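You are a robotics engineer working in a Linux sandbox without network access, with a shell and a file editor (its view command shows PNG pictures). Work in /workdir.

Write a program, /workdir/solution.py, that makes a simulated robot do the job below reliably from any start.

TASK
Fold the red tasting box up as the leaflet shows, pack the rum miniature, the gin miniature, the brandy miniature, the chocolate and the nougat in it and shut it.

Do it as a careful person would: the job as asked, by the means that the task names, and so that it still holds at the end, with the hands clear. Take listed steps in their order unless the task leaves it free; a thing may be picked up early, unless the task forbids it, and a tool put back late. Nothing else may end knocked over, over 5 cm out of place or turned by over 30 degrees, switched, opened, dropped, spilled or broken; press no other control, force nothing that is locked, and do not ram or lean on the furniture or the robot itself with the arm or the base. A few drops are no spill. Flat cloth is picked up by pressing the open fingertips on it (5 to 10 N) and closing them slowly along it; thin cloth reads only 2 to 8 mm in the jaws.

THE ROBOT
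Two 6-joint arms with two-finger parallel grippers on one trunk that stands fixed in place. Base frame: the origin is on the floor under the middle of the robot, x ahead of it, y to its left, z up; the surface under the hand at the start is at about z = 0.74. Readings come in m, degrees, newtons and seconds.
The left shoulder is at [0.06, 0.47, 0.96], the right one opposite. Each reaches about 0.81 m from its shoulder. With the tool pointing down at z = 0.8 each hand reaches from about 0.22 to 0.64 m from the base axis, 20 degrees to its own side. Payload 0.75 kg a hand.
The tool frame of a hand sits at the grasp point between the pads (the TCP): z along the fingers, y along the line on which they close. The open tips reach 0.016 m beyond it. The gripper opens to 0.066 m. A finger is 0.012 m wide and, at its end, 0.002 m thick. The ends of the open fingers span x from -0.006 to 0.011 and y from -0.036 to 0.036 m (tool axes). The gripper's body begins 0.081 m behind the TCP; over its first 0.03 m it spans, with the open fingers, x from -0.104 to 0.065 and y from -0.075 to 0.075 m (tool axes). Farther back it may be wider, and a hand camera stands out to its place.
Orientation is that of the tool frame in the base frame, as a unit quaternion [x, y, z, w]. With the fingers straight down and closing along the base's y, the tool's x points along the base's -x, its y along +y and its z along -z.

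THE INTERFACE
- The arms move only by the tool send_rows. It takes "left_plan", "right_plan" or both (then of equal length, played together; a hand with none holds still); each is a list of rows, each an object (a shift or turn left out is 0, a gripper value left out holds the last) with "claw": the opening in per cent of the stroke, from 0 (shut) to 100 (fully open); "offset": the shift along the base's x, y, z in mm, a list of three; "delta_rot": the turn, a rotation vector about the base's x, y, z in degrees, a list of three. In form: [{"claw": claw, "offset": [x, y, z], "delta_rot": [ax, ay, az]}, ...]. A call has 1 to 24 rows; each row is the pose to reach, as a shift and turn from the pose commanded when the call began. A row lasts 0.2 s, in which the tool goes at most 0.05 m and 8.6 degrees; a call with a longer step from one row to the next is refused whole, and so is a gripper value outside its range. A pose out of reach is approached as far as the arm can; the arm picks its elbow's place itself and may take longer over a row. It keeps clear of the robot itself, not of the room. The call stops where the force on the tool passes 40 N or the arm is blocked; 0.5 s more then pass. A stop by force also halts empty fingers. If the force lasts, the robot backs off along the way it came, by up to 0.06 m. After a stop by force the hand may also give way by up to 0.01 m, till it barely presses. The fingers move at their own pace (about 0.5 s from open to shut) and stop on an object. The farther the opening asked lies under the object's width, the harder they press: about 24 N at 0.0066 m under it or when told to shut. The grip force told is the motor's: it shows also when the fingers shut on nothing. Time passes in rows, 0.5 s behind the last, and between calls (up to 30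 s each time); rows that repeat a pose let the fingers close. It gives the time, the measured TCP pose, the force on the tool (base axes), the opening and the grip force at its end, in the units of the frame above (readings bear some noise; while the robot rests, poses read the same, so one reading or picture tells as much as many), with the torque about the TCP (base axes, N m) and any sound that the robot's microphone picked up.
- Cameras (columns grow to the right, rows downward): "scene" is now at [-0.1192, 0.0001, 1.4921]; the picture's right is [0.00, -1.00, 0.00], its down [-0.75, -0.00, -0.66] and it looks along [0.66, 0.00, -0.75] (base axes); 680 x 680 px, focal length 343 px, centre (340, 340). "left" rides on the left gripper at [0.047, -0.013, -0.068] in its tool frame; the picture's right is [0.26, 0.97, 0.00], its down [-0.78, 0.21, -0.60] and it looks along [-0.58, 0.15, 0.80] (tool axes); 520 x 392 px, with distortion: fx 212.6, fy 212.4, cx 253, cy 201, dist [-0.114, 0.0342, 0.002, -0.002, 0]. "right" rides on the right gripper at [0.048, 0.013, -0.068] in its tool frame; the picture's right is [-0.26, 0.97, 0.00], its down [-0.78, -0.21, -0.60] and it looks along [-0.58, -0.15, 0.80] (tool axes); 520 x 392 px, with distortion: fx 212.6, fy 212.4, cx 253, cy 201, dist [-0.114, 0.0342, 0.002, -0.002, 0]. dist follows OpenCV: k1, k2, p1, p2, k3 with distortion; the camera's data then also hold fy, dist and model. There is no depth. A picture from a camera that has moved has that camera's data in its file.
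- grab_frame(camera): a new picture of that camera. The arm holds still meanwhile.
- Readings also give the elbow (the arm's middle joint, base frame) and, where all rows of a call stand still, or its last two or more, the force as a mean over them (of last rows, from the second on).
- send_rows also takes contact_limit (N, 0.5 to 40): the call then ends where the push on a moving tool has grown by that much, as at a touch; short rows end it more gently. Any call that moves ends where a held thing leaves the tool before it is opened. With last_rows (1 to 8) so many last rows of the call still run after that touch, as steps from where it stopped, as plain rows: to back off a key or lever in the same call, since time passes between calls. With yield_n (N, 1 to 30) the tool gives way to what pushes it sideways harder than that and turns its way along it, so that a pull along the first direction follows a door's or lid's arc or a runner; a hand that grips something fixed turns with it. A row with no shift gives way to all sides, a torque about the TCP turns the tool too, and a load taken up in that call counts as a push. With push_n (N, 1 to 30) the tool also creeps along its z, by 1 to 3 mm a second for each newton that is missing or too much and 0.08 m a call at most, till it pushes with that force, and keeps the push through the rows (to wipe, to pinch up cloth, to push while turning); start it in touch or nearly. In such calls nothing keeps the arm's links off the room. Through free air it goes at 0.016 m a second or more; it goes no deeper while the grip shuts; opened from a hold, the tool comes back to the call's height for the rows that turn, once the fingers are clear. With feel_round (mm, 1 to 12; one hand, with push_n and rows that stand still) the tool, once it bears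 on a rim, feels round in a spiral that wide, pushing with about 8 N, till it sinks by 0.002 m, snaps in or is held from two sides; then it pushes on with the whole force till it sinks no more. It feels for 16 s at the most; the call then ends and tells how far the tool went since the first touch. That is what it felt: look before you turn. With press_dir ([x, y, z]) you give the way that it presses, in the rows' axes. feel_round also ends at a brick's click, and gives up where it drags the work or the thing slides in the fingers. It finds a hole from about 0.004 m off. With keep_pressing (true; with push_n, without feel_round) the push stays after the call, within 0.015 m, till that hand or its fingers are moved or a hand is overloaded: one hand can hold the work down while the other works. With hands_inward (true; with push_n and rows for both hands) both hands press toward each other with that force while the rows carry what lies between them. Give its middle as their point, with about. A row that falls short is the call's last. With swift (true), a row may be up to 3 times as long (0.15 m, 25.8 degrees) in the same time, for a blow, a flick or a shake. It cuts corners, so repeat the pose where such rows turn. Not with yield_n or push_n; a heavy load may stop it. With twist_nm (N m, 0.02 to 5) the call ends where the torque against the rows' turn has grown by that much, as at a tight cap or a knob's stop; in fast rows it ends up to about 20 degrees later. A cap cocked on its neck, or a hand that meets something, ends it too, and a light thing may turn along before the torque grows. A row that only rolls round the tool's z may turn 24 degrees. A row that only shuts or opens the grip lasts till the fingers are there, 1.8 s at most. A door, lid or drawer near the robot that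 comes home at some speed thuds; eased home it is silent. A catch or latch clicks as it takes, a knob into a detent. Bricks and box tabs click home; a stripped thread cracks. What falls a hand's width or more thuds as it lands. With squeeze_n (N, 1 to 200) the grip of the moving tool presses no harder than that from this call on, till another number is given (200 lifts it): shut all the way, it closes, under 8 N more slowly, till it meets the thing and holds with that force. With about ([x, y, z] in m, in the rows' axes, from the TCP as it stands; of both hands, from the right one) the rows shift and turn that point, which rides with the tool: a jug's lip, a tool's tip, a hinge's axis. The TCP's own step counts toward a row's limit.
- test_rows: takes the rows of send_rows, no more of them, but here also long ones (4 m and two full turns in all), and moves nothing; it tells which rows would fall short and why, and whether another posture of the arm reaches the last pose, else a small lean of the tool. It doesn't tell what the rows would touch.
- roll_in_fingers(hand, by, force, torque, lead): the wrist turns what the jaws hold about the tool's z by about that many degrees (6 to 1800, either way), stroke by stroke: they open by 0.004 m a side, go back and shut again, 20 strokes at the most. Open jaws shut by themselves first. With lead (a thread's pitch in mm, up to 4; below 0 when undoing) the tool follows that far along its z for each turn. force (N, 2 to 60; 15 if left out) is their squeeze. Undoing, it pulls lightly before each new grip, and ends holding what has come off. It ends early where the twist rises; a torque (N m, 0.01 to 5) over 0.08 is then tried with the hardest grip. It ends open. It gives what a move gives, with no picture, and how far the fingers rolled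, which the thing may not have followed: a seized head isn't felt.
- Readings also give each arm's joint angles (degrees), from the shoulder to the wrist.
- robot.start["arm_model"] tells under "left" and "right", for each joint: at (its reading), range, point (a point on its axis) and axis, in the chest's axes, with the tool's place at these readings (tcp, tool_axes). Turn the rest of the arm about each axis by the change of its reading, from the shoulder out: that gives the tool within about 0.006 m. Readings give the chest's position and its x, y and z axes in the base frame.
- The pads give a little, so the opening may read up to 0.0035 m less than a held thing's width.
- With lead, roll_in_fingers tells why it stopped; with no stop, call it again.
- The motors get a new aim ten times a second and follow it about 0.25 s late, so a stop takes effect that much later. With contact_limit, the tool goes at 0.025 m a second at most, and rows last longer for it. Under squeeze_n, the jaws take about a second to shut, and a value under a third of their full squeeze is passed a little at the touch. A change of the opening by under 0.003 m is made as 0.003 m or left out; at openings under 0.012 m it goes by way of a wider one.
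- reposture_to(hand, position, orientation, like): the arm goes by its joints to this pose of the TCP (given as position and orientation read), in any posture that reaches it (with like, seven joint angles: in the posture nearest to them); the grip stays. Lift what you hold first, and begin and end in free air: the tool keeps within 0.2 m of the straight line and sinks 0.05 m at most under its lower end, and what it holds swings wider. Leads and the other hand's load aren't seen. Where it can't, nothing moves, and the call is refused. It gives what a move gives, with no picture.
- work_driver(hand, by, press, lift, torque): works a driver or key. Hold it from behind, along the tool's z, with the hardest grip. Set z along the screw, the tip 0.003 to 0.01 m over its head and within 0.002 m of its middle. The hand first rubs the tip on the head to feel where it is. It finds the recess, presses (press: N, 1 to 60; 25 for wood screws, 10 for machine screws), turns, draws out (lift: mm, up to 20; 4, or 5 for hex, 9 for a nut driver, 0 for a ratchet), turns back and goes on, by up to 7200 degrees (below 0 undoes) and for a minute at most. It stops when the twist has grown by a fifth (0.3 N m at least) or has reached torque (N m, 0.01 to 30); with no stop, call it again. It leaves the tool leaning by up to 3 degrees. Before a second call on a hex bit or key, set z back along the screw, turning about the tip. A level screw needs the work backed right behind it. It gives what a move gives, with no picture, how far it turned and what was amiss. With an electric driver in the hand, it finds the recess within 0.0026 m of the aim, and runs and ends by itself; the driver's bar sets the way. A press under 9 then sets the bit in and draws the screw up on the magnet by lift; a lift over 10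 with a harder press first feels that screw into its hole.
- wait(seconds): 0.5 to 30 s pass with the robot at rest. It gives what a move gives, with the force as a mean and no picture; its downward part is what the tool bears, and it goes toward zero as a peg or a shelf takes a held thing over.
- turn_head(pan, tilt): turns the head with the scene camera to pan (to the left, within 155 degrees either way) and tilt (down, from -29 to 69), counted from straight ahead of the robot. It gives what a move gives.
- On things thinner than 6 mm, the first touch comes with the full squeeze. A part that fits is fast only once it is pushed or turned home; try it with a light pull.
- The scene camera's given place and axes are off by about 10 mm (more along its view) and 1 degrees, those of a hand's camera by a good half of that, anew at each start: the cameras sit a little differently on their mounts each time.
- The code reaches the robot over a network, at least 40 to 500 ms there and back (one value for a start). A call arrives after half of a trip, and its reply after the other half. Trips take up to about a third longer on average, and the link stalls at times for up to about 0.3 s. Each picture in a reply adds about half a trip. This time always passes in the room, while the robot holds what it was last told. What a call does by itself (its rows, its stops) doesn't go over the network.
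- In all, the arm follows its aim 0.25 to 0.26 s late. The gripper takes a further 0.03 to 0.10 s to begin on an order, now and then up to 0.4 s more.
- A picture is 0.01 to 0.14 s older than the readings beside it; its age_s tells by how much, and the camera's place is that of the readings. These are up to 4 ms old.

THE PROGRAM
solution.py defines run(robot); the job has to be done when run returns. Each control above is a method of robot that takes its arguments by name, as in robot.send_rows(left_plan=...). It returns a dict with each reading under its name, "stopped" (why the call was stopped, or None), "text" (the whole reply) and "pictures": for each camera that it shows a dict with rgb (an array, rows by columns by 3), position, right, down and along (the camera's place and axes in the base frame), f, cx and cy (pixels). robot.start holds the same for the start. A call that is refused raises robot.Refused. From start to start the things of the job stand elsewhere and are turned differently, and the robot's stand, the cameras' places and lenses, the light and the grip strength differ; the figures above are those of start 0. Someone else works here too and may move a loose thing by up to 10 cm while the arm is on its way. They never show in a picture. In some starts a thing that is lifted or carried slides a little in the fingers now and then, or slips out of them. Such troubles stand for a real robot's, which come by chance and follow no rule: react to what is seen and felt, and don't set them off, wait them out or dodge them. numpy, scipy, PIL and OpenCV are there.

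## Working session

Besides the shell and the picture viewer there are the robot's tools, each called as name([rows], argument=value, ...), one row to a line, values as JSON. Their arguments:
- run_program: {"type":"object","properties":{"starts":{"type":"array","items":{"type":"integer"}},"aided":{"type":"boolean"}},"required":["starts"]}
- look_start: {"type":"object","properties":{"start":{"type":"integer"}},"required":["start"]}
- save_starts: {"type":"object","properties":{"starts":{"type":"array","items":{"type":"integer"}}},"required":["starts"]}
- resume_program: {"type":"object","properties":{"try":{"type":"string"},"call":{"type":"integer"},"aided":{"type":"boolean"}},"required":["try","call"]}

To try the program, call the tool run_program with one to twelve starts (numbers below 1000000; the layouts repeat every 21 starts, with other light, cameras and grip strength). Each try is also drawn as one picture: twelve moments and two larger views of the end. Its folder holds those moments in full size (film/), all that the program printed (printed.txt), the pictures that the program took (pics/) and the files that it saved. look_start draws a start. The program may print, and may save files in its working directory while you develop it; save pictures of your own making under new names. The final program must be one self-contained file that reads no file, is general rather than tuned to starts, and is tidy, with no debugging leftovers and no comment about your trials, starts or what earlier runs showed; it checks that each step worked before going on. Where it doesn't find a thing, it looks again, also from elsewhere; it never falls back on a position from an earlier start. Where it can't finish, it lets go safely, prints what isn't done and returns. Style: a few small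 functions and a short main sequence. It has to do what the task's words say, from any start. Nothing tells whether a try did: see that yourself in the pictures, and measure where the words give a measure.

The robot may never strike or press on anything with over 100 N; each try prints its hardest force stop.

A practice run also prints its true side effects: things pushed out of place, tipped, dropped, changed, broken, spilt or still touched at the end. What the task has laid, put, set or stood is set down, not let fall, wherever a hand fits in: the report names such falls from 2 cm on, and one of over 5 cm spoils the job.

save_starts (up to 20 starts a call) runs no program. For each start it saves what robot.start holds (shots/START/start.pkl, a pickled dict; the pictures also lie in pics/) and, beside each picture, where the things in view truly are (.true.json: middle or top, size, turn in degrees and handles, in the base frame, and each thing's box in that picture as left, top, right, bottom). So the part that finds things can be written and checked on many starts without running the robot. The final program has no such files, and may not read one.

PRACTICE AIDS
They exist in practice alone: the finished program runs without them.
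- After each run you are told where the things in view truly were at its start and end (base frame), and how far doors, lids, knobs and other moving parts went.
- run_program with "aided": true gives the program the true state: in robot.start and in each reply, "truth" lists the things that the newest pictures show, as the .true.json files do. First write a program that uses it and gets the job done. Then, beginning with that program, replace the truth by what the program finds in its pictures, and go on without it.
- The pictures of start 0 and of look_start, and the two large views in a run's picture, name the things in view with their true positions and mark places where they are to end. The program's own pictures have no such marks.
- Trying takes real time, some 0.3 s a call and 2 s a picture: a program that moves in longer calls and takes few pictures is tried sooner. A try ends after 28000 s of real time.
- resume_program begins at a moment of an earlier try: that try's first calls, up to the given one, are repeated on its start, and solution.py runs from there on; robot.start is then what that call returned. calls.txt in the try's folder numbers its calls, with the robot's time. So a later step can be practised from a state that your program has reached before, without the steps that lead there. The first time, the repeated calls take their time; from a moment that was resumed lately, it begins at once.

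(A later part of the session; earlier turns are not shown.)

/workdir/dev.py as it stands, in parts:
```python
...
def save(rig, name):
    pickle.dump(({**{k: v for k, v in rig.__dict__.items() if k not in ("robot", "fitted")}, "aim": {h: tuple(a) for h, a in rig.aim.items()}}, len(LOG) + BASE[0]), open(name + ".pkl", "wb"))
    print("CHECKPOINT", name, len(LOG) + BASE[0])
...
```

```bash
cd /workdir && cat src/e_pack.py
```

```text
# ------------------------------------------------------------------------------------------------ packing
# A spot is (x, y, yaw, z) of an item's underside. A route gives the spots that it may end at, whether they are in the
# box's frame, the way in as (y, z) offsets from the spot, the grip's place along the item, and the jaws' allowed rolls.
Route = namedtuple("Route", "goals on_box way grip rolls", defaults=(0, (0,)))


def bottle_route(x):
    """Cap to the back: the foot touches the front wall and backs off, which leaves the flap its gap."""
    return Route([(x, -14.5, 90, BOARD)], True, ((4.5, 57), (4.5, 5), (-9.5, 3), (-2.5, 3)))


def sweet_route(side):
    """Behind the caps and down along the back ear, with the fingers beside that ear's end."""
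    return Route([(47.5 * side, 53.5, 90 - 90 * side, BOARD)], True, ((-8.5, 57), (-8.5, 24), (2.5, 22), (1.5, 4)), -24)


INTO_BOX = {"rum miniature": bottle_route(54), "gin miniature": bottle_route(-54), "brandy miniature": bottle_route(0),
            "chocolate": sweet_route(1), "nougat": sweet_route(-1)}
TO_OTHER_HAND = Route([(0, -14, 90, BOARD + 20)], True, ((0, 37),))
# Searches for an item in a close picture: how far round its spot, over which yaws, and with what size of cell.
WIDE, NARROW = (32, np.arange(-32, 33, 4), 2), (5, np.arange(-4, 5), 1)


def axis_points(spot):
    return spot[:2] + np.outer([-30, 0, 30], [cosd(spot[2]), sind(spot[2])])


def survey(rig, names):
    """Looks for items with the scene camera, and for those it doesn't show well with the hands' cameras."""
    clear_view(rig, height=230)
    sure = dict.fromkeys(names, 0.7)
    for arm, x in ((None, 0), (rig.left, 450), (rig.right, 450), (rig.left, 350), (rig.right, 350), (None, 0)):
        if arm:
            arm.travel(Aim(np.array([x, 330 * arm.side, 280]), frame(leaning(-X, 30), x=-X), OPEN, on_box=False), 230)
        pic, _ = rig.look(arm)
        for name in names:
            if sure[name] < 1:
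                spot, merit = search_item(pic, ITEMS[name])
                if merit > sure[name]:
                    rig.spots[name], sure[name] = spot, merit
        clear_view(rig, height=230)
        if all(merit >= 1 for merit in sure.values()):
            return
    if min(sure.values()) == 0.7:
        raise Failed(f"the {min(sure, key=sure.get)} isn't to be seen")


def sight(rig, arm, name, spot, searches=(WIDE, NARROW)):
    """Where a hand's camera shows an item that should be near a spot; in the box it may lie on another."""
    pic, _ = rig.look(arm)

    def match(spot):
        for slack, yaws, cell in searches:
            spot, score = match_item(pic, arm.table, ITEMS[name], spot, slack, yaws, cell, (arm.here()[:2], arm.width))
        return spot, score

    in_box = rig.angle("back") > 20 and near(spot, rig.box, 125, 360)
    levels = (BOARD, BOARD + 20) if in_box else (0,)
    spot, score = max((match(np.r_[spot[:3], z]) for z in levels), key=lambda found: found[1])
    if score < 0.7:
        raise Failed(f"the {name} isn't where it was")
    return spot


def holding(grasp, spot, offset=(0, 0), on_box=False):
    """The aim of a hand that has an item at a spot, or off it by (y, z)."""
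    return placed(grasp, lying(*np.add(spot, [0, offset[0], 0, offset[1]])))._replace(on_box=on_box)


def goal_in_room(rig, route, goal):
    origin, axes = lying(*rig.box[:3] * route.on_box)
    return np.r_[(origin + axes @ [*goal[:2], 0])[:2], goal[2] + rig.box[2] * route.on_box, goal[3]]


def plan_carry(arm, item, spot, route):
    """The grasp (in the item's frame), its spot and the goal that leave the arm room enough with the least lean."""
    def option(source, goal, flip, pitch, roll):
        grasp = tip_aim(np.array([item.middle + route.grip, 0, 6 + 22 * abs(sind(roll))]),
                        turn(roll * X) @ frame(leaning(X, pitch), x=flip * X), item.width + 22)
        room = min(arm.room(holding(grasp, source), holding(grasp, source, (0, 55))),
                   arm.room(*[holding(grasp, goal, offset, route.on_box) for offset in route.way]))
        return min(room, 15) + 0.01 * room - 0.3 * abs(pitch) - 0.5 * abs(roll), grasp, source, goal

    return max((option(spot + [0, 0, yaw, 0], goal, flip, pitch, roll) for yaw in item.symmetry for goal in route.goals
                for flip in (1, -1) for pitch in (0, -12, 12, -24, 24) for roll in route.rolls), key=lambda o: o[0])[1:]


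def check_held(arm, name):
    if abs(arm.width - ITEMS[name].width + 1) > 6:
        raise Failed(f"the {name} isn't in the fingers")


def lift(arm, name, grasp, spot):
    arm.settle(holding(grasp, spot))
    arm.work(*opened(arm.aim, 0, 6), squeeze_n=ITEMS[name].squeeze)
    check_held(arm, name)
    arm.go(shifted(arm.aim, 20 * UP), step=12)
    check_held(arm, name)


def take(rig, arm, name, route, height):
    """Lifts an item, keeping an eye on it on the way down; gives the grasp and the goal that go together."""
    for _ in range(3):
        grasp, planned, goal = plan_carry(arm, ITEMS[name], rig.spots[name], route)
        arm.travel(holding(grasp, planned, (0, 55)), height)
        spot = rig.spots[name] = sight(rig, arm, name, planned)
        if near(spot, planned, 12, 12):
            break
    arm.settle(holding(grasp, spot, (0, 24)), 2)
    sight(rig, arm, name, spot, [NARROW])
    lift(arm, name, grasp, spot)
    return grasp._replace(opening=0), goal


def put(rig, arm, name, route, grasp, goal):
    """Brings a held item in along its route, lets go and looks where it lies."""
    check_held(arm, name)
    if route.on_box:
        rig.follow(arm, 40)
    for offset in route.way:
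        arm.settle(holding(grasp, goal, offset, route.on_box))
        check_held(arm, name)
    arm.work(holding(grasp, goal, (route.way[-1][0], -1.5), route.on_box), step=4)
    arm.work(*opened(arm.aim, ITEMS[name].width + 7))
    arm.work(shifted(arm.aim, 55 * UP), step=10, squeeze_n=200)
    arm.work(*opened(arm.aim, 60, 2))
    if route.on_box:
        rig.follow(slack=40)
    rig.spots[name] = sight(rig, arm, name, goal_in_room(rig, route, goal))


def carry(rig, arm, name, route):
    """Takes an item along a route, as low as the box allows, and anew where it ends amiss; false if that went wrong."""
    clearance = 43 if not route.on_box else 64 if arm is rig.right else 192 * sind(rig.angle("back")) + 48
    clear_view(rig, arm, 230)
    with suppress(Failed):
        grasp, goal = take(rig, arm, name, route, max(110, clearance + 50))
        arm.travel(holding(grasp, goal, route.way[0], route.on_box), grasp.place[2] + clearance, step=20)
        for mm in (4.5, 5.5, 8, 8):
            put(rig, arm, name, route, grasp, goal)
            if near(rig.spots[name], goal_in_room(rig, route, goal), mm, 10) and rig.spots[name][3] == goal[3]:
                return True
            regrasp = grasp._replace(opening=ITEMS[name].width + 8)
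            arm.settle(holding(regrasp, rig.spots[name], (0, 24)), 2)
            lift(arm, name, regrasp, rig.spots[name])
            arm.go(shifted(arm.aim, (route.way[0][1] - 20) * UP), step=12)
    set_down(arm)
    survey(rig, [name])
    return False


def set_down(arm):
    """Lowers what a hand still holds till it bears on something, and lets go."""
    if arm.grip > 3 and arm.width > 20 and arm.aim.opening < 10:
        with suppress(Halted):
            arm.work(shifted(arm.here(), (18 - arm.here().place[2]) * UP), step=5, contact_limit=5)
    arm.let_go()


def out_of_the_way(spot):
    return abs(spot[1]) > 412 and 305 < spot[0] < 585


def parking_spots(rig, name):
    """A free place beside the work, on the item's side, either way round."""
    spot = rig.spots[name]
    others = np.vstack([axis_points(s) for other, s in rig.spots.items() if other != name])
    board = np.vstack([RIMS[k][0] @ axes.T + origin for k, (origin, axes) in panel_poses(rig.box).items()])[:, :2]

    def merit(place):
        gaps = [np.linalg.norm(axis_points(place)[:, None] - points, axis=2).min() for points in (others, board)]
        return min(gaps[0] - 72, gaps[1] - 45, 0) - 0.02 * place[0] - 0.1 * abs(place[1])

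    places = [np.array([x, y * np.sign(spot[1]), 90, 0]) for x in range(325, 576, 10) for y in (425, 445)]
    place = max(places, key=merit)
    return [place, place + [0, 0, 180, 0]]


def clear_table(rig):
    """Puts the items that lie where the box is to be folded to the sides of the table."""
    survey(rig, ITEMS)
    for _ in range(12):
        loose = [name for name, spot in rig.spots.items() if not out_of_the_way(spot)]
        if not loose:
            clear_view(rig)
            return rig.follow()
        name = max(loose, key=lambda name: abs(rig.spots[name][1]))
        arm = rig.left if rig.spots[name][1] > 0 else rig.right
        carry(rig, arm, name, Route(parking_spots(rig, name), False, ((0, 20),), 0, (0, -14, 14)))
    raise Failed("the items can't be moved out of the way")


def pack_item(rig, name):
    """Only the hand on the lid's side reaches the sweets' places; the other leaves them on the middle bottle for it."""
    sweet = ITEMS[name].solids is CARTON
    for _ in range(5):
        arm = rig.left if rig.spots[name][1] > (-50 if sweet else 50) else rig.right
        if sweet and arm is rig.right:
            carry(rig, arm, name, TO_OTHER_HAND)
        elif carry(rig, arm, name, INTO_BOX[name]):
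            return
    raise Failed(f"the {name} won't go into the box")


def pack(rig):
    loose = [name for name in INTO_BOX if rig.spots[name][3] != BOARD]
    survey(rig, loose)
    for name in loose:
        pack_item(rig, name)
    clear_view(rig, height=230)
    rig.follow()


# ------------------------------------------------------------------------------------------------ shutting
def on_lid(back, lid, lean, r, opening=OPEN, roll=30, off=1.5, push=3, inward=0):
    """One fingertip on the lid's outside; the other hangs beside the lid's near edge, over the wing there."""
    point, _, outward = lid_point(back, lid, r, off, -52)
    across, ahead = X * cosd(roll) + outward * sind(roll), leaning(-Y, lean)
    axes = frame(ahead - X * (ahead @ across) / across[0], y=across)
    return tip_aim(point, axes, opening, 1, inward * X - push * outward)


def on_far_wing(lid, x, push=0.0):
    return tip_aim(lid_point(90, lid, 105, -27, x)[0], frame(leaning(Y, 50), x=Y), force=-push * X)


def on_corner(lid, flap, r=20, gap=0.0, down=0.0, inward=0.0, tilt=None, opening=None):
    """One fingertip on the lid and the other on the flap, r from the crease between them."""
    edge, along, outward = lid_point(90, lid, 144.3, 0, 30)
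    hang, ahead = along * cosd(flap) - outward * sind(flap), outward * cosd(flap) + along * sind(flap)
    top, low = edge - 22 * along + (1.5 + gap) * outward, edge + r * hang + (1.5 + gap) * ahead
    across = unit(top - low) if tilt is None else Y * cosd(tilt) + UP * sind(tilt)
    axes = frame(np.cross(across, X), x=-X)
    return tip_aim(top, axes, opening or np.linalg.norm(top - low), 1, inward * Y - down * outward)


def behind_back(gap=0.0, push=0.0):
    return tip_aim(np.array([30, 83 + gap, 36]), frame(leaning(-Y, 25), x=-Y), 50, force=-push * Y)


def swing_lid_over(rig):
    """The right hand holds the box by the middle bottle while the left pushes the lid up and over."""
    back = rig.angle("back")
    hold_down(rig.right, (0, -25, BOARD + 20), frame(leaning(Y, 40), x=Y), 0, 10)
    lean = min(72, 110 - back)
    behind = on_lid(back, 0, lean, 150, roll=0, off=45, push=0)
    rig.left.travel(shifted(behind, [0, 30, 70]), 230)
    rig.left.go(behind)
    rig.left.settle(on_lid(back, 0, lean, 92, roll=0, off=12, push=0), 2)
    swing = ((back + 6, 0, lean, 94), (max(60, back + 9), 3, 64, 100), (75, 6, 52, 107), (88, 10, 38, 113),
             (90, 22, 22, 116))
    rig.left.work(*[on_lid(*pose, roll=0) for pose in swing], on_lid(90, 24, 10, 115), step=12)
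    here = rig.right.here()
    rig.right.work(shifted(here, 4 * UP), shifted(here, [0, -40, 50]), shifted(here, [0, -120, 60]))


def lid_under(rig, arm):
    """The lid's angle, from the place of the fingertip that bears on it."""
    here, (origin, axes) = arm.here(), lying(*rig.box[:3])
    _, y, z = (here.place + here.axes @ (TIP + Y * arm.width / 2) - origin) @ axes
    return np.degrees(np.arctan2(76.5 - y, z - 50))


def tuck_wings(rig):
    """Both wings are pressed inward together while the lid sinks till they are between the walls; true if it did."""
    left, right = rig.left, rig.right
    left.work(on_lid(90, 32, 10, 112), step=12)
    rig.expect({"back": 90, "lid": 33, "near wing": 88}, 3)
    rig.follow(slack=40)
    beside = on_far_wing(32, 122)
    right.travel(shifted(beside, -80 * beside.axes[:, 2]))
    right.settle(beside, 2)
    for lid, rows in ((32, 4), (40, 1), (48, 1), (56, 1)):
        rig.move({left: [on_lid(90, lid, 10, 112, 48, inward=2)] * rows, right: [on_far_wing(lid, 99, 2.5)]}, step=6)
    beside = on_far_wing(56, 122)
    rig.move({left: [on_lid(90, 56, 10, 112)] * 3, right: [beside, shifted(beside, -80 * beside.axes[:, 2])]})
    rig.expect({"back": 90, "lid": 56, "near wing": 90, "far wing": 87}, 3)
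    rig.follow(slack=40)
    return lid_under(rig, left) > 49


def hand_lid_over(rig):
    """The right hand takes the lid by its corner, and the left goes behind the back wall."""
    left, right = rig.left, rig.right
    ready = on_corner(56, 81, gap=6)
    right.travel(shifted(ready, -60 * ready.axes[:, 2]))
    right.settle(ready, 2)
    right.work(on_corner(58, 78, down=2), step=4)
    left.work(shifted(left.here(), [0, 30, 40]), shifted(left.here(), [0, 130, 50]))
    left.travel(shifted(behind_back(30), 80 * UP))
    left.go(behind_back(20))
    rig.follow(slack=40)
    left.settle(behind_back(4), 2)
    left.work(behind_back())


def tuck_flap(rig):
    """Bends the flap in behind the front wall and presses on the lid."""
    left, right = rig.left, rig.right
    right.work(on_corner(64, 81, down=2), step=6)
    rig.move({right: [on_corner(66, 117, down=2, inward=4)] * 4, left: [behind_back(push=4)]}, step=4)
    right.work(*[on_corner(lid, flap, 18, down=3, inward=4) for lid, flap in ((71, 117), (76, 113), (79, 106))], step=4)
    if lid_under(rig, right) < 76:
        return
    rig.move({right: [on_corner(80, 95, down=4, tilt=15, opening=35), on_corner(80, 95, down=4, tilt=0, opening=45)],
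              left: [behind_back()]}, step=4)
    right.work(*[on_corner(lid, 90, down=f, tilt=0, opening=45) for lid, f in ((85, 5), (90, 6), (90, 11))], step=4)
    rig.wait(3)


def press_lid_home(rig):
    """Tucks the flap in, anew while it lands on the front wall; gives the angle that the lid went to."""
    for _ in range(5):
        with suppress(Halted):
            tuck_flap(rig)
        angle = lid_under(rig, rig.right)
        if angle > 80:
            break
        rig.right.work(on_corner(62, 81, tilt=0, opening=45), on_corner(58, 70, gap=2), step=6)
        rig.follow(slack=40)
        rig.right.settle(on_corner(58, 78, down=2), 2)
        rig.left.settle(behind_back(3), 2)
    rig.left.work(behind_back(30), shifted(behind_back(120), 100 * UP))
    return angle


def find_lid(rig):
    """Looks whether the lid is down or how far it has sprung back."""
    pic, _ = rig.look()
    for back in (90, 48):
        rig.expect({"back": back, "lid": 50, "flap": 85, "near wing": 83, "far wing": 83}, 3)
        rig.expect({"lid": match_hinge([pic], rig.box, "lid", 100)}, 5)
        if rig.angle("lid") > 75:
            break
    rig.follow(slack=40)


def shut(rig):
    for _ in range(3):
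        if rig.angle("lid") > 75:
            break
        pressed = 0
        with suppress(Failed):
            if rig.angle("lid") > 22:
                lift_lid(rig, (20, -15, BOARD + 20))
            swing_lid_over(rig)
            if any(tuck_wings(rig) for _ in range(3)):
                hand_lid_over(rig)
                pressed = press_lid_home(rig)
        rig.right.let_go(45)
        rig.left.let_go()
        clear_view(rig, height=150 if pressed > 87 else 250)
        find_lid(rig)
        if pressed > 87 and rig.angle("back") + rig.angle("lid") > 172:
            return
    raise Failed("the lid won't shut with its wings and flap inside")


# ------------------------------------------------------------------------------------------------ the job
STEPS = (("look the blank over", calibrate), ("make room", clear_table), ("fold the sides up", fold_sides),
         ("fold the ears in", fold_ears), ("roll the front wall over", fold_front),
         ("crease the wings and the flap", crease_wings_and_flap), ("raise the back wall", raise_back),
         ("pack the box", pack), ("shut the box", shut))


def withdraw(rig):
    for arm in rig.arms:
        with suppress(Failed, rig.robot.Refused):
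            set_down(arm)
    for arm in 2 * rig.arms:
        with suppress(Failed, rig.robot.Refused):
            arm.step_aside(230)


def attempt(rig, step):
    """Does a step, and if that fails, once more from where things then stand."""
    try:
        step(rig)
    except (Failed, rig.robot.Refused):
        withdraw(rig)
        rig.follow()
        step(rig)


def run(robot):
    rig, todo = None, list(STEPS)
    try:
        rig = Rig(robot)
        while todo:
            attempt(rig, todo[0][1])
            todo.pop(0)
        print("The box is folded, packed and shut.")
    except (Failed, robot.Refused, ValueError, cv2.error) as trouble:
        if rig:
            withdraw(rig)
        print(f"Stopped: {trouble}. Not done: {', '.join(job for job, _ in todo)}.")
```

```bash
cd /workdir && cat runs/092_start1006/printed.txt | tail -20; ls runs/092_start1006/pics | grep -E '^(58|59|60|61)' ; python3 - <<'E'
from PIL import Image
import glob
d='runs/092_start1006/pics/'
fs=['595_right.png','596_scene.png','597_right.png','608_scene.png','610_right.png','613_right.png']
import os
fs=[f for f in sorted(os.listdir(d)) if f.endswith('.png') and 585<=int(f.split('_')[0])<=613]
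print(fs)
ims=[Image.open(d+f).convert('RGB') for f in fs]
W=Image.new('RGB',(3*680,3*520))
for i,im in enumerate(ims[:9]):
    if im.size[0]==680: im=im.crop((170,200,510,460)).resize((680,520))
    else: im=im.resize((680,513))
    W.paste(im,((i%3)*680,(i//3)*520))
W.save('v/a.png')
E
```

```text
The box is folded, packed and shut.
580_scene.json
580_scene.png
582_right.json
582_right.png
586_scene.json
586_scene.png
588_right.json
588_right.png
590_right.json
590_right.png
596_scene.json
596_scene.png
597_right.json
597_right.png
608_scene.json
608_scene.png
610_right.json
610_right.png
613_right.json
613_right.png
['586_scene.png', '588_right.png', '590_right.png', '596_scene.png', '597_right.png', '608_scene.png', '610_right.png', '613_right.png']
```

View /workdir/v/a.png

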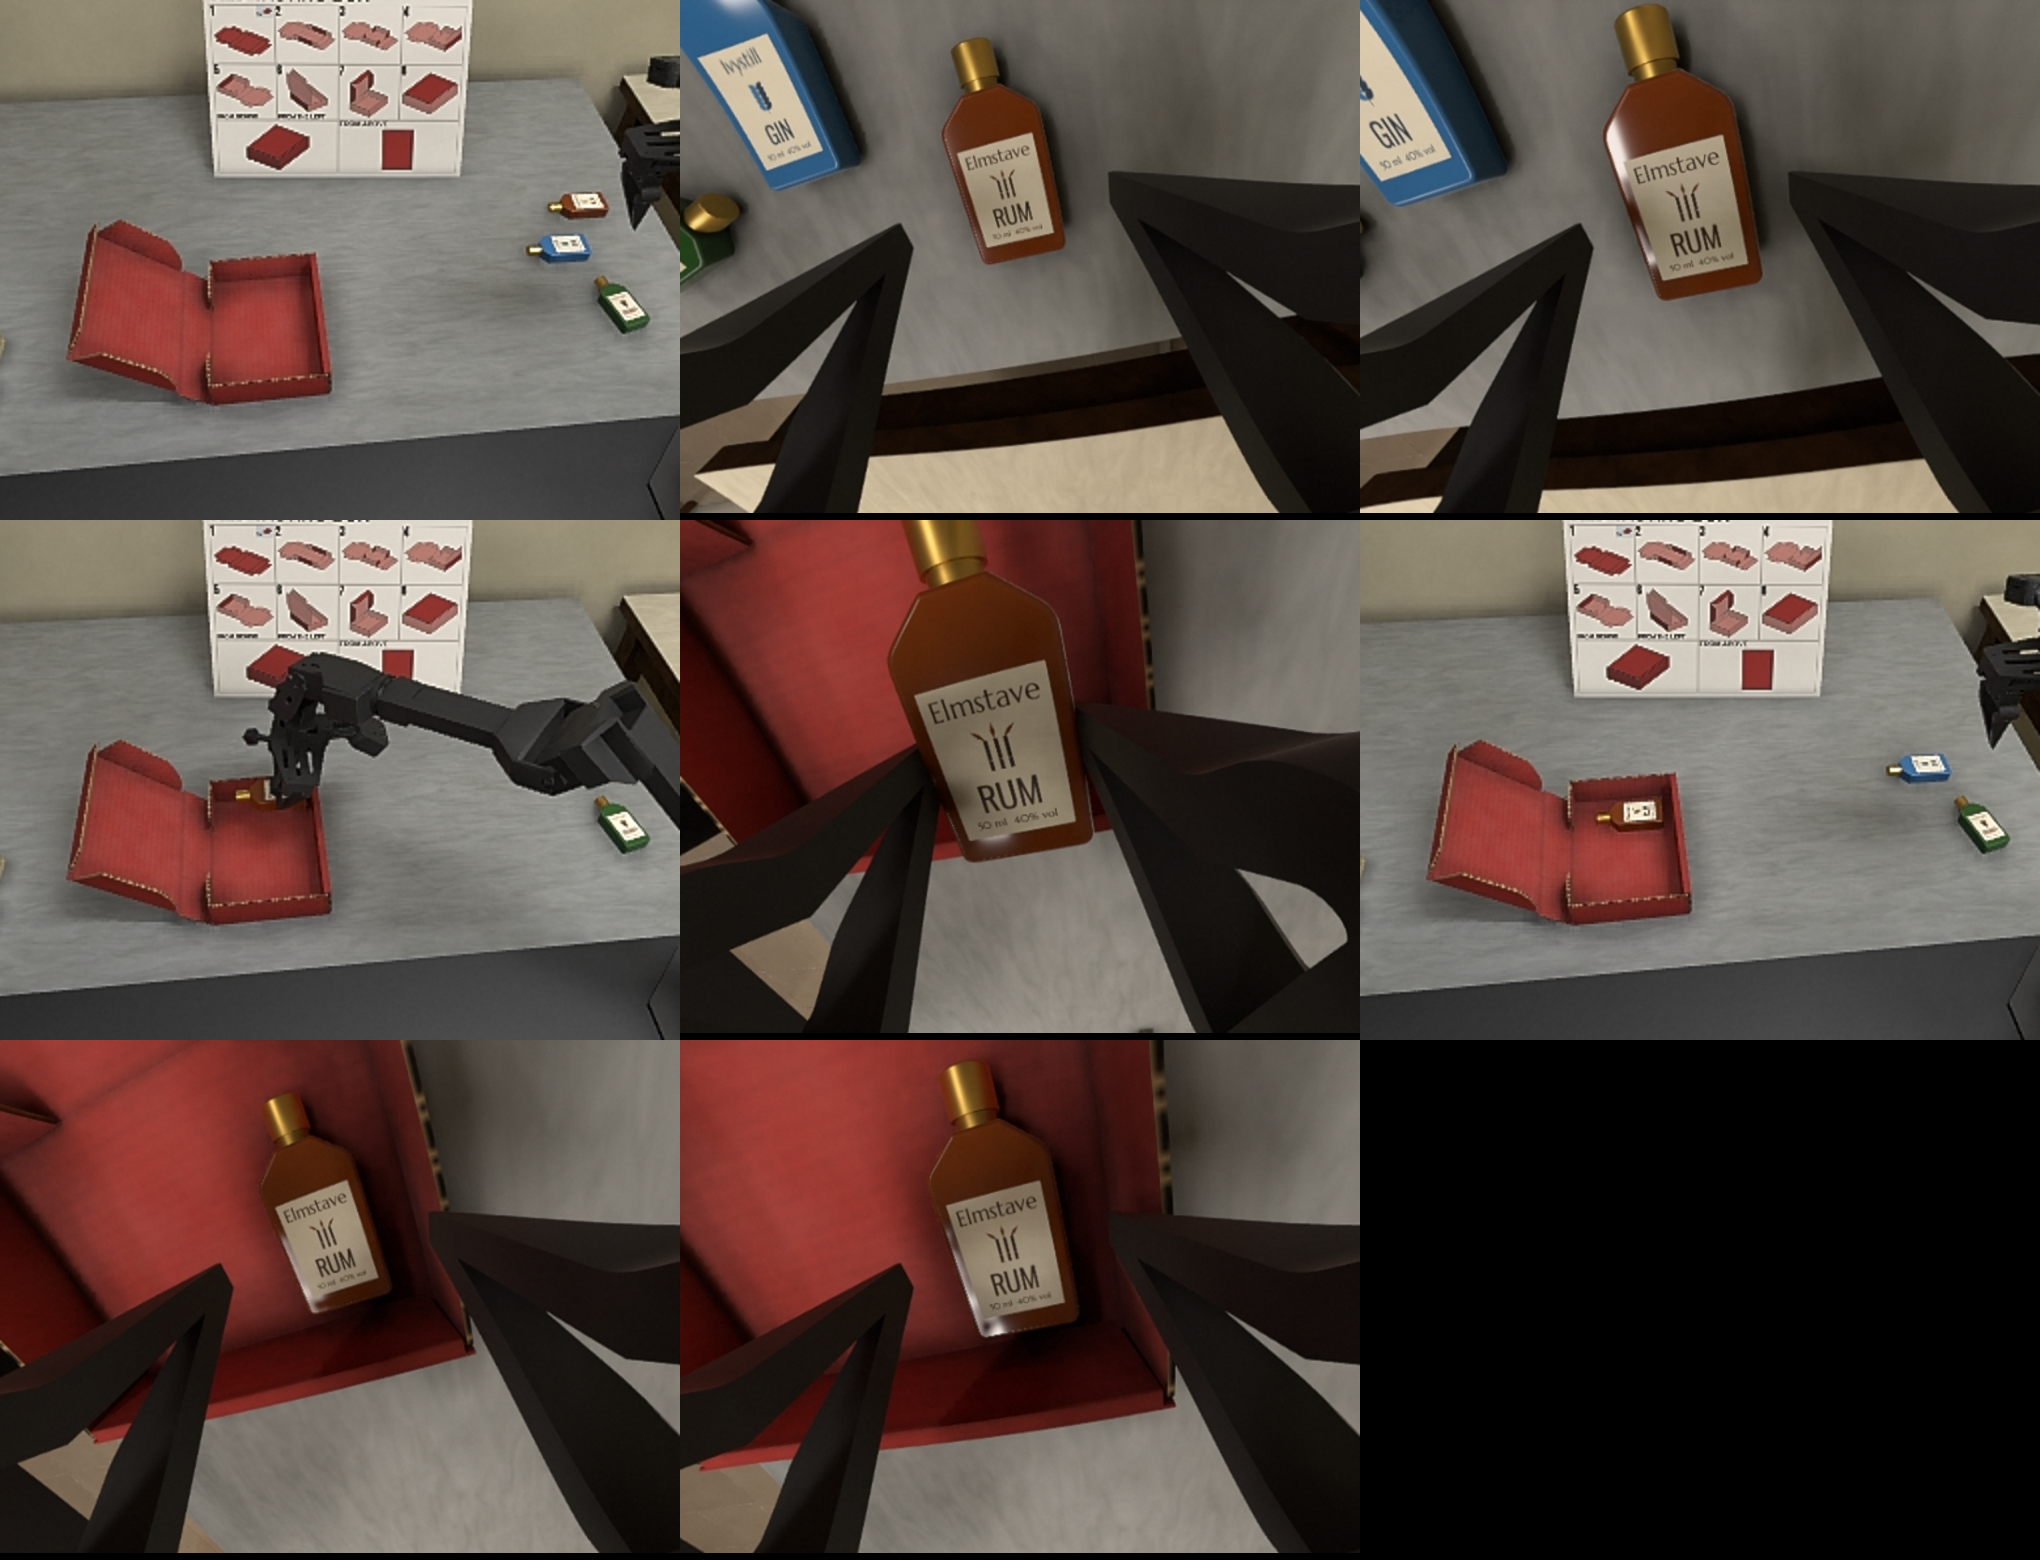

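```bash
cd /workdir && cat src/c_rig.py
```

```text
# ------------------------------------------------------------------------------------------------ moving
# An aim: a true tool pose (in the box's frame unless on_box is false), an opening, and the load the tool is to exert.
Aim = namedtuple("Aim", "place axes opening load on_box", defaults=(None, np.zeros(6), True))
JOINT_FRICTION = np.array([0.2, 0.75, 0.4, 0.08, 0.08, 0.28])
# An arm's errors are its joints' offsets, its shoulder's shift and its camera's tilt: their size, and a move's share.
ARM_DOUBT = [1.2, 0.5, 0.6, 3.5, 2.2, 3, 7, 5, 2, 0.3, 0.3]
ARM_DRIFT = [0.03] * 3 + [0.12] * 3 + [0.5, 0.5, 0.3, 0, 0]
GRIPPER_BODY = np.array([(x, y, -81) for x in (-104, -20, 65) for y in (-75, 0, 75)] + [(65, -30, -55), (65, 30, -55)])
BASE_PLATE_EDGE, BASE_PLATE_TOP, TABLE_EDGE = 190, 93, 295


def tip_aim(point, axes, opening=0.0, finger=0, force=(0, 0, 0), twist=(0, 0, 0)):
    """The aim that puts a fingertip (finger 1 or -1; 0 is midway between them) at a point, pushing with a force."""
    lever = axes @ (TIP + Y * finger * opening / 2)
    return Aim(point - lever, axes, opening, np.r_[force, np.cross(lever, force) + twist])


def placed(aim, pose):
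    """An aim given in a thing's frame, in the room."""
    origin, axes = pose
    load = (aim.load.reshape(2, 3) @ axes.T).ravel()
    return Aim(origin + axes @ aim.place, axes @ aim.axes, aim.opening, load, False)


def shifted(aim, by):
    return aim._replace(place=aim.place + by, load=np.zeros(6))


def opened(aim, opening, rows=3):
    """Rows that stay at an aim while the fingers move."""
    return [aim._replace(opening=opening)] * rows


def in_short_steps(start, rows):
    steps, (place, axes) = [], start
    for to, to_axes, opening in rows:
        spin = rotvec(to_axes @ axes.T)
        n = int(max(np.linalg.norm(to - place) / 47, np.linalg.norm(spin) / 8.2)) + 1
        steps += [(place + t * (to - place), turn(t * spin) @ axes, opening) for t in np.arange(1, n + 1) / n]
        place, axes = to, to_axes
    return steps


class Arm:
    """One arm: its readings, and moves of its true tool pose that allow for its errors, droop and friction."""

    def __init__(self, rig, name, part):
        self.rig, self.name, self.part = rig, name, part
        self.side = rig.flip * (1 if name == "left" else -1)
        self.read(rig.robot.start)
        self.take_stock(1)
        self.sent, self.reset = (self.sent[0], frame(-UP, x=-X)), False
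        self.aim, self.lead, self.seen_at = Aim(*self.told, self.width, on_box=False), np.zeros(6), self.q
        pic = picture(rig.robot.start["pictures"][name], rig.flip)
        self.nominal = (pic.pose[0] - self.told[0]) @ self.told[1], self.told[1].T @ pic.pose[1]
        self.mount, self.table = find_mount(pic, self.nominal, self.width), table_colour(pic)

    def read(self, reply):
        mirror = np.array([1, self.rig.flip, 1])
        self.told = (1000 * mirror * reply[self.name + "_position"] - TABLE_HEIGHT * UP,
                     Rotation.from_quat(reply[self.name + "_orientation"]).as_matrix() * np.outer(mirror, mirror))
        self.q = self.exact_angles(self.told, np.delete(reply[self.name + "_joint angles"], 2), 0.3)
        self.width, self.grip = 1000 * reply[self.name + "_grip_width"], reply[self.name + "_grasp_force"]

    def take_stock(self, sag):
        """Guesses the commanded pose, which the robot has changed, from the readings and a share of the droop."""
        self.sent, self.reset = chain(self.side, self.q - sag * droop(self.side, self.q))[2], True

    def exact_angles(self, pose, rough, within_degrees):
        q = joints(self.side, *pose, rough)
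        return rough if q is None or np.abs(q - rough).max() > within_degrees else q

    def true_pose(self, q, x):
        place, axes = chain(self.side, q + x[self.part][:6])[2]
        return place + x[self.part][6:9], axes

    def here(self):
        return Aim(*self.true_pose(self.q, self.rig.x), self.aim.opening, on_box=False)

    def motor_angles(self, aim, like):
        error = self.rig.x[self.part]
        q = joints(self.side, aim.place - error[6:9], aim.axes, like + error[:6])
        if q is None:
            raise Failed(f"the {self.name} arm is too short")
        return q - error[:6]

    def room(self, *path):
        """Roughly how many mm a path keeps from the joints' ends and the robot's base plate."""
        aims = [self.rig.in_room(aim) for aim in path]
        try:
            angles = np.unwrap([self.motor_angles(aim, WRIST_UP) for aim in aims], period=360, axis=0)
        except Failed:
            return -200
        margins = []
        for aim, q in zip(aims, angles):
            q = q + wind_up(self.side, q, aim.load) - droop(self.side, q)
            body = aim.place + GRIPPER_BODY @ aim.axes.T
            plate = np.maximum(body[:, 0] - BASE_PLATE_EDGE, body[:, 2] - BASE_PLATE_TOP).min() - 12
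            margins.append(min(plate, 3 * np.minimum(q - LIMITS[:, 0], LIMITS[:, 1] - q).min()) - 0.02 * abs(q[5]))
        return min(margins)

    def rows(self, path, step, swing):
        """Poses to command so that the true tool follows a path."""
        rows, q = [], self.motor_angles(self.aim, self.q)
        for aim in map(self.rig.in_room, path):
            last, aim = self.aim, aim._replace(opening=self.aim.opening) if aim.opening is None else aim
            spin = rotvec(aim.axes @ last.axes.T)
            n = int(max(np.linalg.norm(aim.place - last.place) / step, np.linalg.norm(spin) / swing,
                        np.linalg.norm((aim.load - last.load)[:3]) / 5)) + 1
            for t in np.arange(1, n + 1) / n:
                place, opening, load = ((1 - t) * last[k] + t * aim[k] for k in (0, 2, 3))
                before, q = q, self.motor_angles(Aim(place, turn(t * spin) @ last.axes), q)
                self.lead = np.clip(self.lead + 10 * (q - before), -JOINT_FRICTION, JOINT_FRICTION)
                self.ordered = q + wind_up(self.side, q, load) - droop(self.side, q) + self.lead
                rows.append((*chain(self.side, self.ordered)[2], opening))
            self.aim = aim
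        return rows

    def message(self, rows):
        flip = self.rig.flip
        return [{"offset": ((place - self.sent[0]) * [1, flip, 1]).tolist(),
                 "delta_rot": (rotvec(axes @ self.sent[1].T) * [flip, 1, flip]).tolist(),
                 "claw": float(np.clip(100 * opening / OPEN, 0, 100))} for place, axes, opening in rows]

    def work(self, *path, **options):
        """Follows a path on which the hand may touch something."""
        self.rig.move({self: path}, **options)

    def go(self, *path, **options):
        """Follows a path through free air, and learns from where the arm comes to rest."""
        before = self.q
        if self.rig.move({self: path}, **options):
            gain = 1 if self.reset else np.where(np.abs(self.q - before) > 0.15, 0.5, 0.2)
            self.sent, self.reset = chain(self.side, self.ordered - gain * self.miss())[2], False

    def miss(self):
        return self.motor_angles(self.aim, self.q) - self.q

    def gap(self):
        return np.linalg.norm(self.here().place - self.aim.place)

    def check_arrival(self, within_mm):
        if self.gap() > within_mm:
            self.aim = self.here()
            raise Halted(f"the {self.name} hand doesn't get to its place")

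    def settle(self, aim, within_mm=1.5):
        for _ in range(5):
            self.go(aim, step=6, swing=2)
            if self.gap() < within_mm:
                return
            self.lead = np.clip(self.lead + 3 * self.miss(), -JOINT_FRICTION, JOINT_FRICTION)
        self.check_arrival(8)

    def reachable(self, aim):
        """An aim drawn toward the shoulder as far as the arm needs."""
        inward = 5 * unit((shoulder(self.side) - aim.place) * (X + Y))
        while np.linalg.norm(aim.place - 200 * aim.axes[:, 2] - shoulder(self.side)) > 585:
            aim = shifted(aim, inward)
        return aim

    def travel(self, aim, height=110, **options):
        """Goes to an aim, crossing with the TCP at a height or over it and the wrist turning within its range."""
        aim = self.rig.in_room(aim)
        shift, spin = aim.place - self.aim.place, rotvec(aim.axes @ self.aim.axes.T)
        if np.linalg.norm(shift[:2]) < 30 and np.linalg.norm(spin) < 50:
            return self.go(aim, **options)
        start, end = (self.reachable(shifted(a, UP * max(0, height - a.place[2]))) for a in (self.aim, aim))
        first, last = self.motor_angles(start, self.q), self.motor_angles(end, WRIST_UP)
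        way = [self.reachable(end._replace(place=(1 - t) * start.place + t * end.place,
                                           axes=self.true_pose((1 - t) * first + t * last, self.rig.x)[1]))
               for t in (0.25, 0.5, 0.75, 1)]
        self.go(start, *way, aim, **options)

    def let_go(self, opening=OPEN, rise=60):
        """Eases off, opens the fingers and rises."""
        here = shifted(self.here(), 2 * UP)
        dip = max(0, opening - self.width) / 2 * abs(here.axes[2, 1])
        self.work(here, *opened(shifted(here, dip * UP), opening), step=4)
        self.work(self.reachable(shifted(self.aim, rise * UP)), step=15, squeeze_n=200)

    def step_aside(self, height=110):
        home = np.array([330, 420 * self.side, 260])
        if np.linalg.norm(self.aim.place - home) > 1:
            self.travel(Aim(home, frame(-UP, x=-X), OPEN, on_box=False), height)

    def eye(self, pic):
        """The true pose of this hand's camera for a picture, as a function of the estimate."""
        axes = pic.pose[1] @ self.nominal[1].T
        q = self.exact_angles((pic.pose[0] - axes @ self.nominal[0], axes), self.q, 2)

        def pose(x):
            place, axes = self.true_pose(q, x)
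            axes = axes @ turn([*x[self.part][9:], 0])
            return place + axes @ self.mount[0], axes @ self.mount[1]
        return pose


class Rig:
    """The robot, with a running estimate x of the box's state and of the arms' and the scene camera's errors."""

    def __init__(self, robot):
        n = len(BOX_STATE)
        self.robot, self.clicks, self.spots, self.unsure = robot, 0, {}, {}
        self.flip, box = find_blank(robot)
        self.start_over(box)
        self.arms = Arm(self, "left", slice(n, n + 11)), Arm(self, "right", slice(n + 11, n + 22))
        self.left, self.right = self.arms[::self.flip]

    def start_over(self, box):
        self.x = np.r_[box, np.zeros(28)]
        self.cov = np.diag(np.square(np.r_[30, 30, 4, [0.1] * len(box[3:]), ARM_DOUBT, ARM_DOUBT, [15] * 3, [1.3] * 3]))

    @property
    def box(self):
        return self.x[:len(BOX_STATE)]

    def angle(self, hinge):
        return self.x[BOX_STATE.index(hinge)]

    def in_room(self, aim):
        return placed(aim, lying(*self.box[:3])) if aim.on_box else aim

    def call(self, control, **arguments):
        reply = getattr(self.robot, control)(**arguments)
        self.clicks += "".join(re.findall("heard:.*", reply["text"])).count("click")
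        for arm in self.arms if "left_position" in reply else ():
            arm.read(reply)
        return reply

    def wait(self, seconds):
        self.call("wait", seconds=seconds)

    def move(self, paths, step=30, swing=6, **options):
        """Plays each arm's path; false if a pose was out of reach. Goes on where card only slid through the fingers."""
        plans, reached, slips = {arm: arm.rows(path, step, swing) for arm, path in paths.items()}, True, 0
        while any(plans.values()):
            plans = {arm: in_short_steps(arm.sent, rows) for arm, rows in plans.items()}
            n = max(map(len, plans.values()))
            plans = {arm: rows + rows[-1:] * (n - len(rows)) for arm, rows in plans.items()}
            messages = {arm.name + "_plan": arm.message(rows[:24]) for arm, rows in plans.items()}
            reply = self.call("send_rows", **messages, **options)
            if reply["stopped"]:
                done, slips = int(re.search(r"\d+|$", reply["stopped"])[0] or 1) - 1, slips + 1
                plans = {arm: plans[arm][done:] if arm in plans else [(*arm.sent, arm.aim.opening)]
                         for arm in self.arms}
                for arm in self.arms:
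                    arm.take_stock(0.8)
                if "held thing" not in reply["stopped"] or slips > 6:
                    for arm in self.arms:
                        arm.aim = arm.here()._replace(opening=plans[arm][0][2])
                    raise Halted(reply["stopped"])
                continue
            for arm, rows in plans.items():
                arm.sent = rows[:24][-1][:2]
                if f"{arm.name} hand out of reach" in reply["text"] or "push_n" in options:
                    arm.take_stock(0 if "push_n" in options else 0.5)
                    reached = False
            plans = {arm: rows[24:] for arm, rows in plans.items()}
        for arm in () if reached else paths:
            arm.check_arrival(25)
        return reached

    def look(self, arm=None):
        """A picture from a hand's camera or the scene camera, and that camera's pose as a function of the estimate."""
        camera = arm.name if arm else "scene"
        pic = picture(self.call("grab_frame", camera=camera)["pictures"][camera], self.flip)
        eye = arm.eye(pic) if arm else lambda x: nudged(pic.pose, x[-6:])
        return pic._replace(pose=eye(self.x)), eye

    def forget(self, name, value, doubt):
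        i = BOX_STATE.index(name)
        self.cov[i], self.cov[:, i] = 0, 0
        self.x[i], self.cov[i, i] = value, doubt ** 2

    def expect(self, angles, doubt):
        """Notes the angles that some hinges should now have; a large doubt has the next look search for them."""
        for name, angle in angles.items():
            self.forget(name, angle, min(doubt, 6))
            if doubt > 6:
                self.unsure[name] = doubt

    def fit(self, views, reaches, arm=None):
        if arm:
            moved, arm.seen_at = min(1, np.abs(arm.q - arm.seen_at).max() / 15 + 0.1), arm.q
            self.cov[arm.part, arm.part] += moved * np.diag(np.square(ARM_DRIFT))
        self.x, self.cov, shares = fit_box(views, self.x, self.cov, reaches)
        return shares

    def follow(self, arm=None, slack=120):
        """Finds the box anew with the scene camera and, if an arm is given, with its camera too."""
        views = [self.look(), *([self.look(arm)] if arm else [])]
        box, share = match_box(views[0][0], self.box, slack, np.arange(-slack // 4, slack // 4 + 1, 1.5))
        if share < 0.15 and slack > 40:
            raise Failed("the box is out of sight")
        for name, value, doubt in zip(BOX_STATE, box if share > 0.15 else self.box, slack / np.array([2.5, 2.5, 12])):
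            self.forget(name, value, doubt)
        self.fit(views[:1], (5, 3, 2))
        while self.unsure:
            name, doubt = self.unsure.popitem()
            self.forget(name, match_hinge([pic for pic, _ in views], self.box, name, doubt), 6)
        if arm:
            self.fit(views[1:], (12, 7, 4, 2.5, 2), arm)


def find_blank(robot):
    """Whether to mirror (-1) or not (1), and the flat blank's state."""
    data, middle = robot.start["pictures"]["scene"], np.r_[400, np.zeros(len(BOX_STATE) - 1)]
    for pan in (0, 25, -25, 0):
        box, share = match_box(picture(data, 1), middle, 300, range(0, 360, 4))
        if share > 0.5:
            flip = 1 if cosd(box[2]) > 0 else -1
            box[1:3] = flip * box[1], wrapped(box[2] if flip > 0 else 180 - box[2])
            return flip, box
        robot.turn_head(pan=pan, tilt=55)
        data = robot.grab_frame(camera="scene")["pictures"]["scene"]
    raise Failed("the flat box isn't to be seen")


def clear_view(rig, but=None, height=110):
    for arm in rig.arms:
        if arm is not but:
            arm.step_aside(height)


def look_round(rig, arm):
    """Fits the estimate to a hand's views from several sides; tells how well each of them then fits."""
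    out, views = arm.side * Y, []
    for x, y, z, axes in ((400, 200, 220, frame(-UP, x=out)), (330, 110, 150, frame(-UP, x=-X)),
                          (380, 120, 120, frame(leaning(-out, 35), x=-X)), (450, 140, 120, frame(-UP, x=X + out)),
                          (370, 80, 130, frame(leaning(-X, 25), x=out)), (370, 60, 110, frame(-UP, x=-out - X / 2))):
        arm.travel(Aim(x * X + y * out + z * UP, axes, OPEN, on_box=False))
        views.append(rig.look(arm))
    arm.step_aside()
    rig.follow()
    return rig.fit(views, (60, 45, 30, 22, 14, 8, 5, 3, 3), arm)


def calibrate(rig):
    """Learns the arms' and cameras' errors by looking at the flat blank from several sides."""
    clear_view(rig)
    for _ in range(3):
        rig.start_over(rig.box)
        if all(min(look_round(rig, arm)) > 0.6 for arm in rig.arms):
            return
    raise Failed("the hands' views of the blank don't agree")
```

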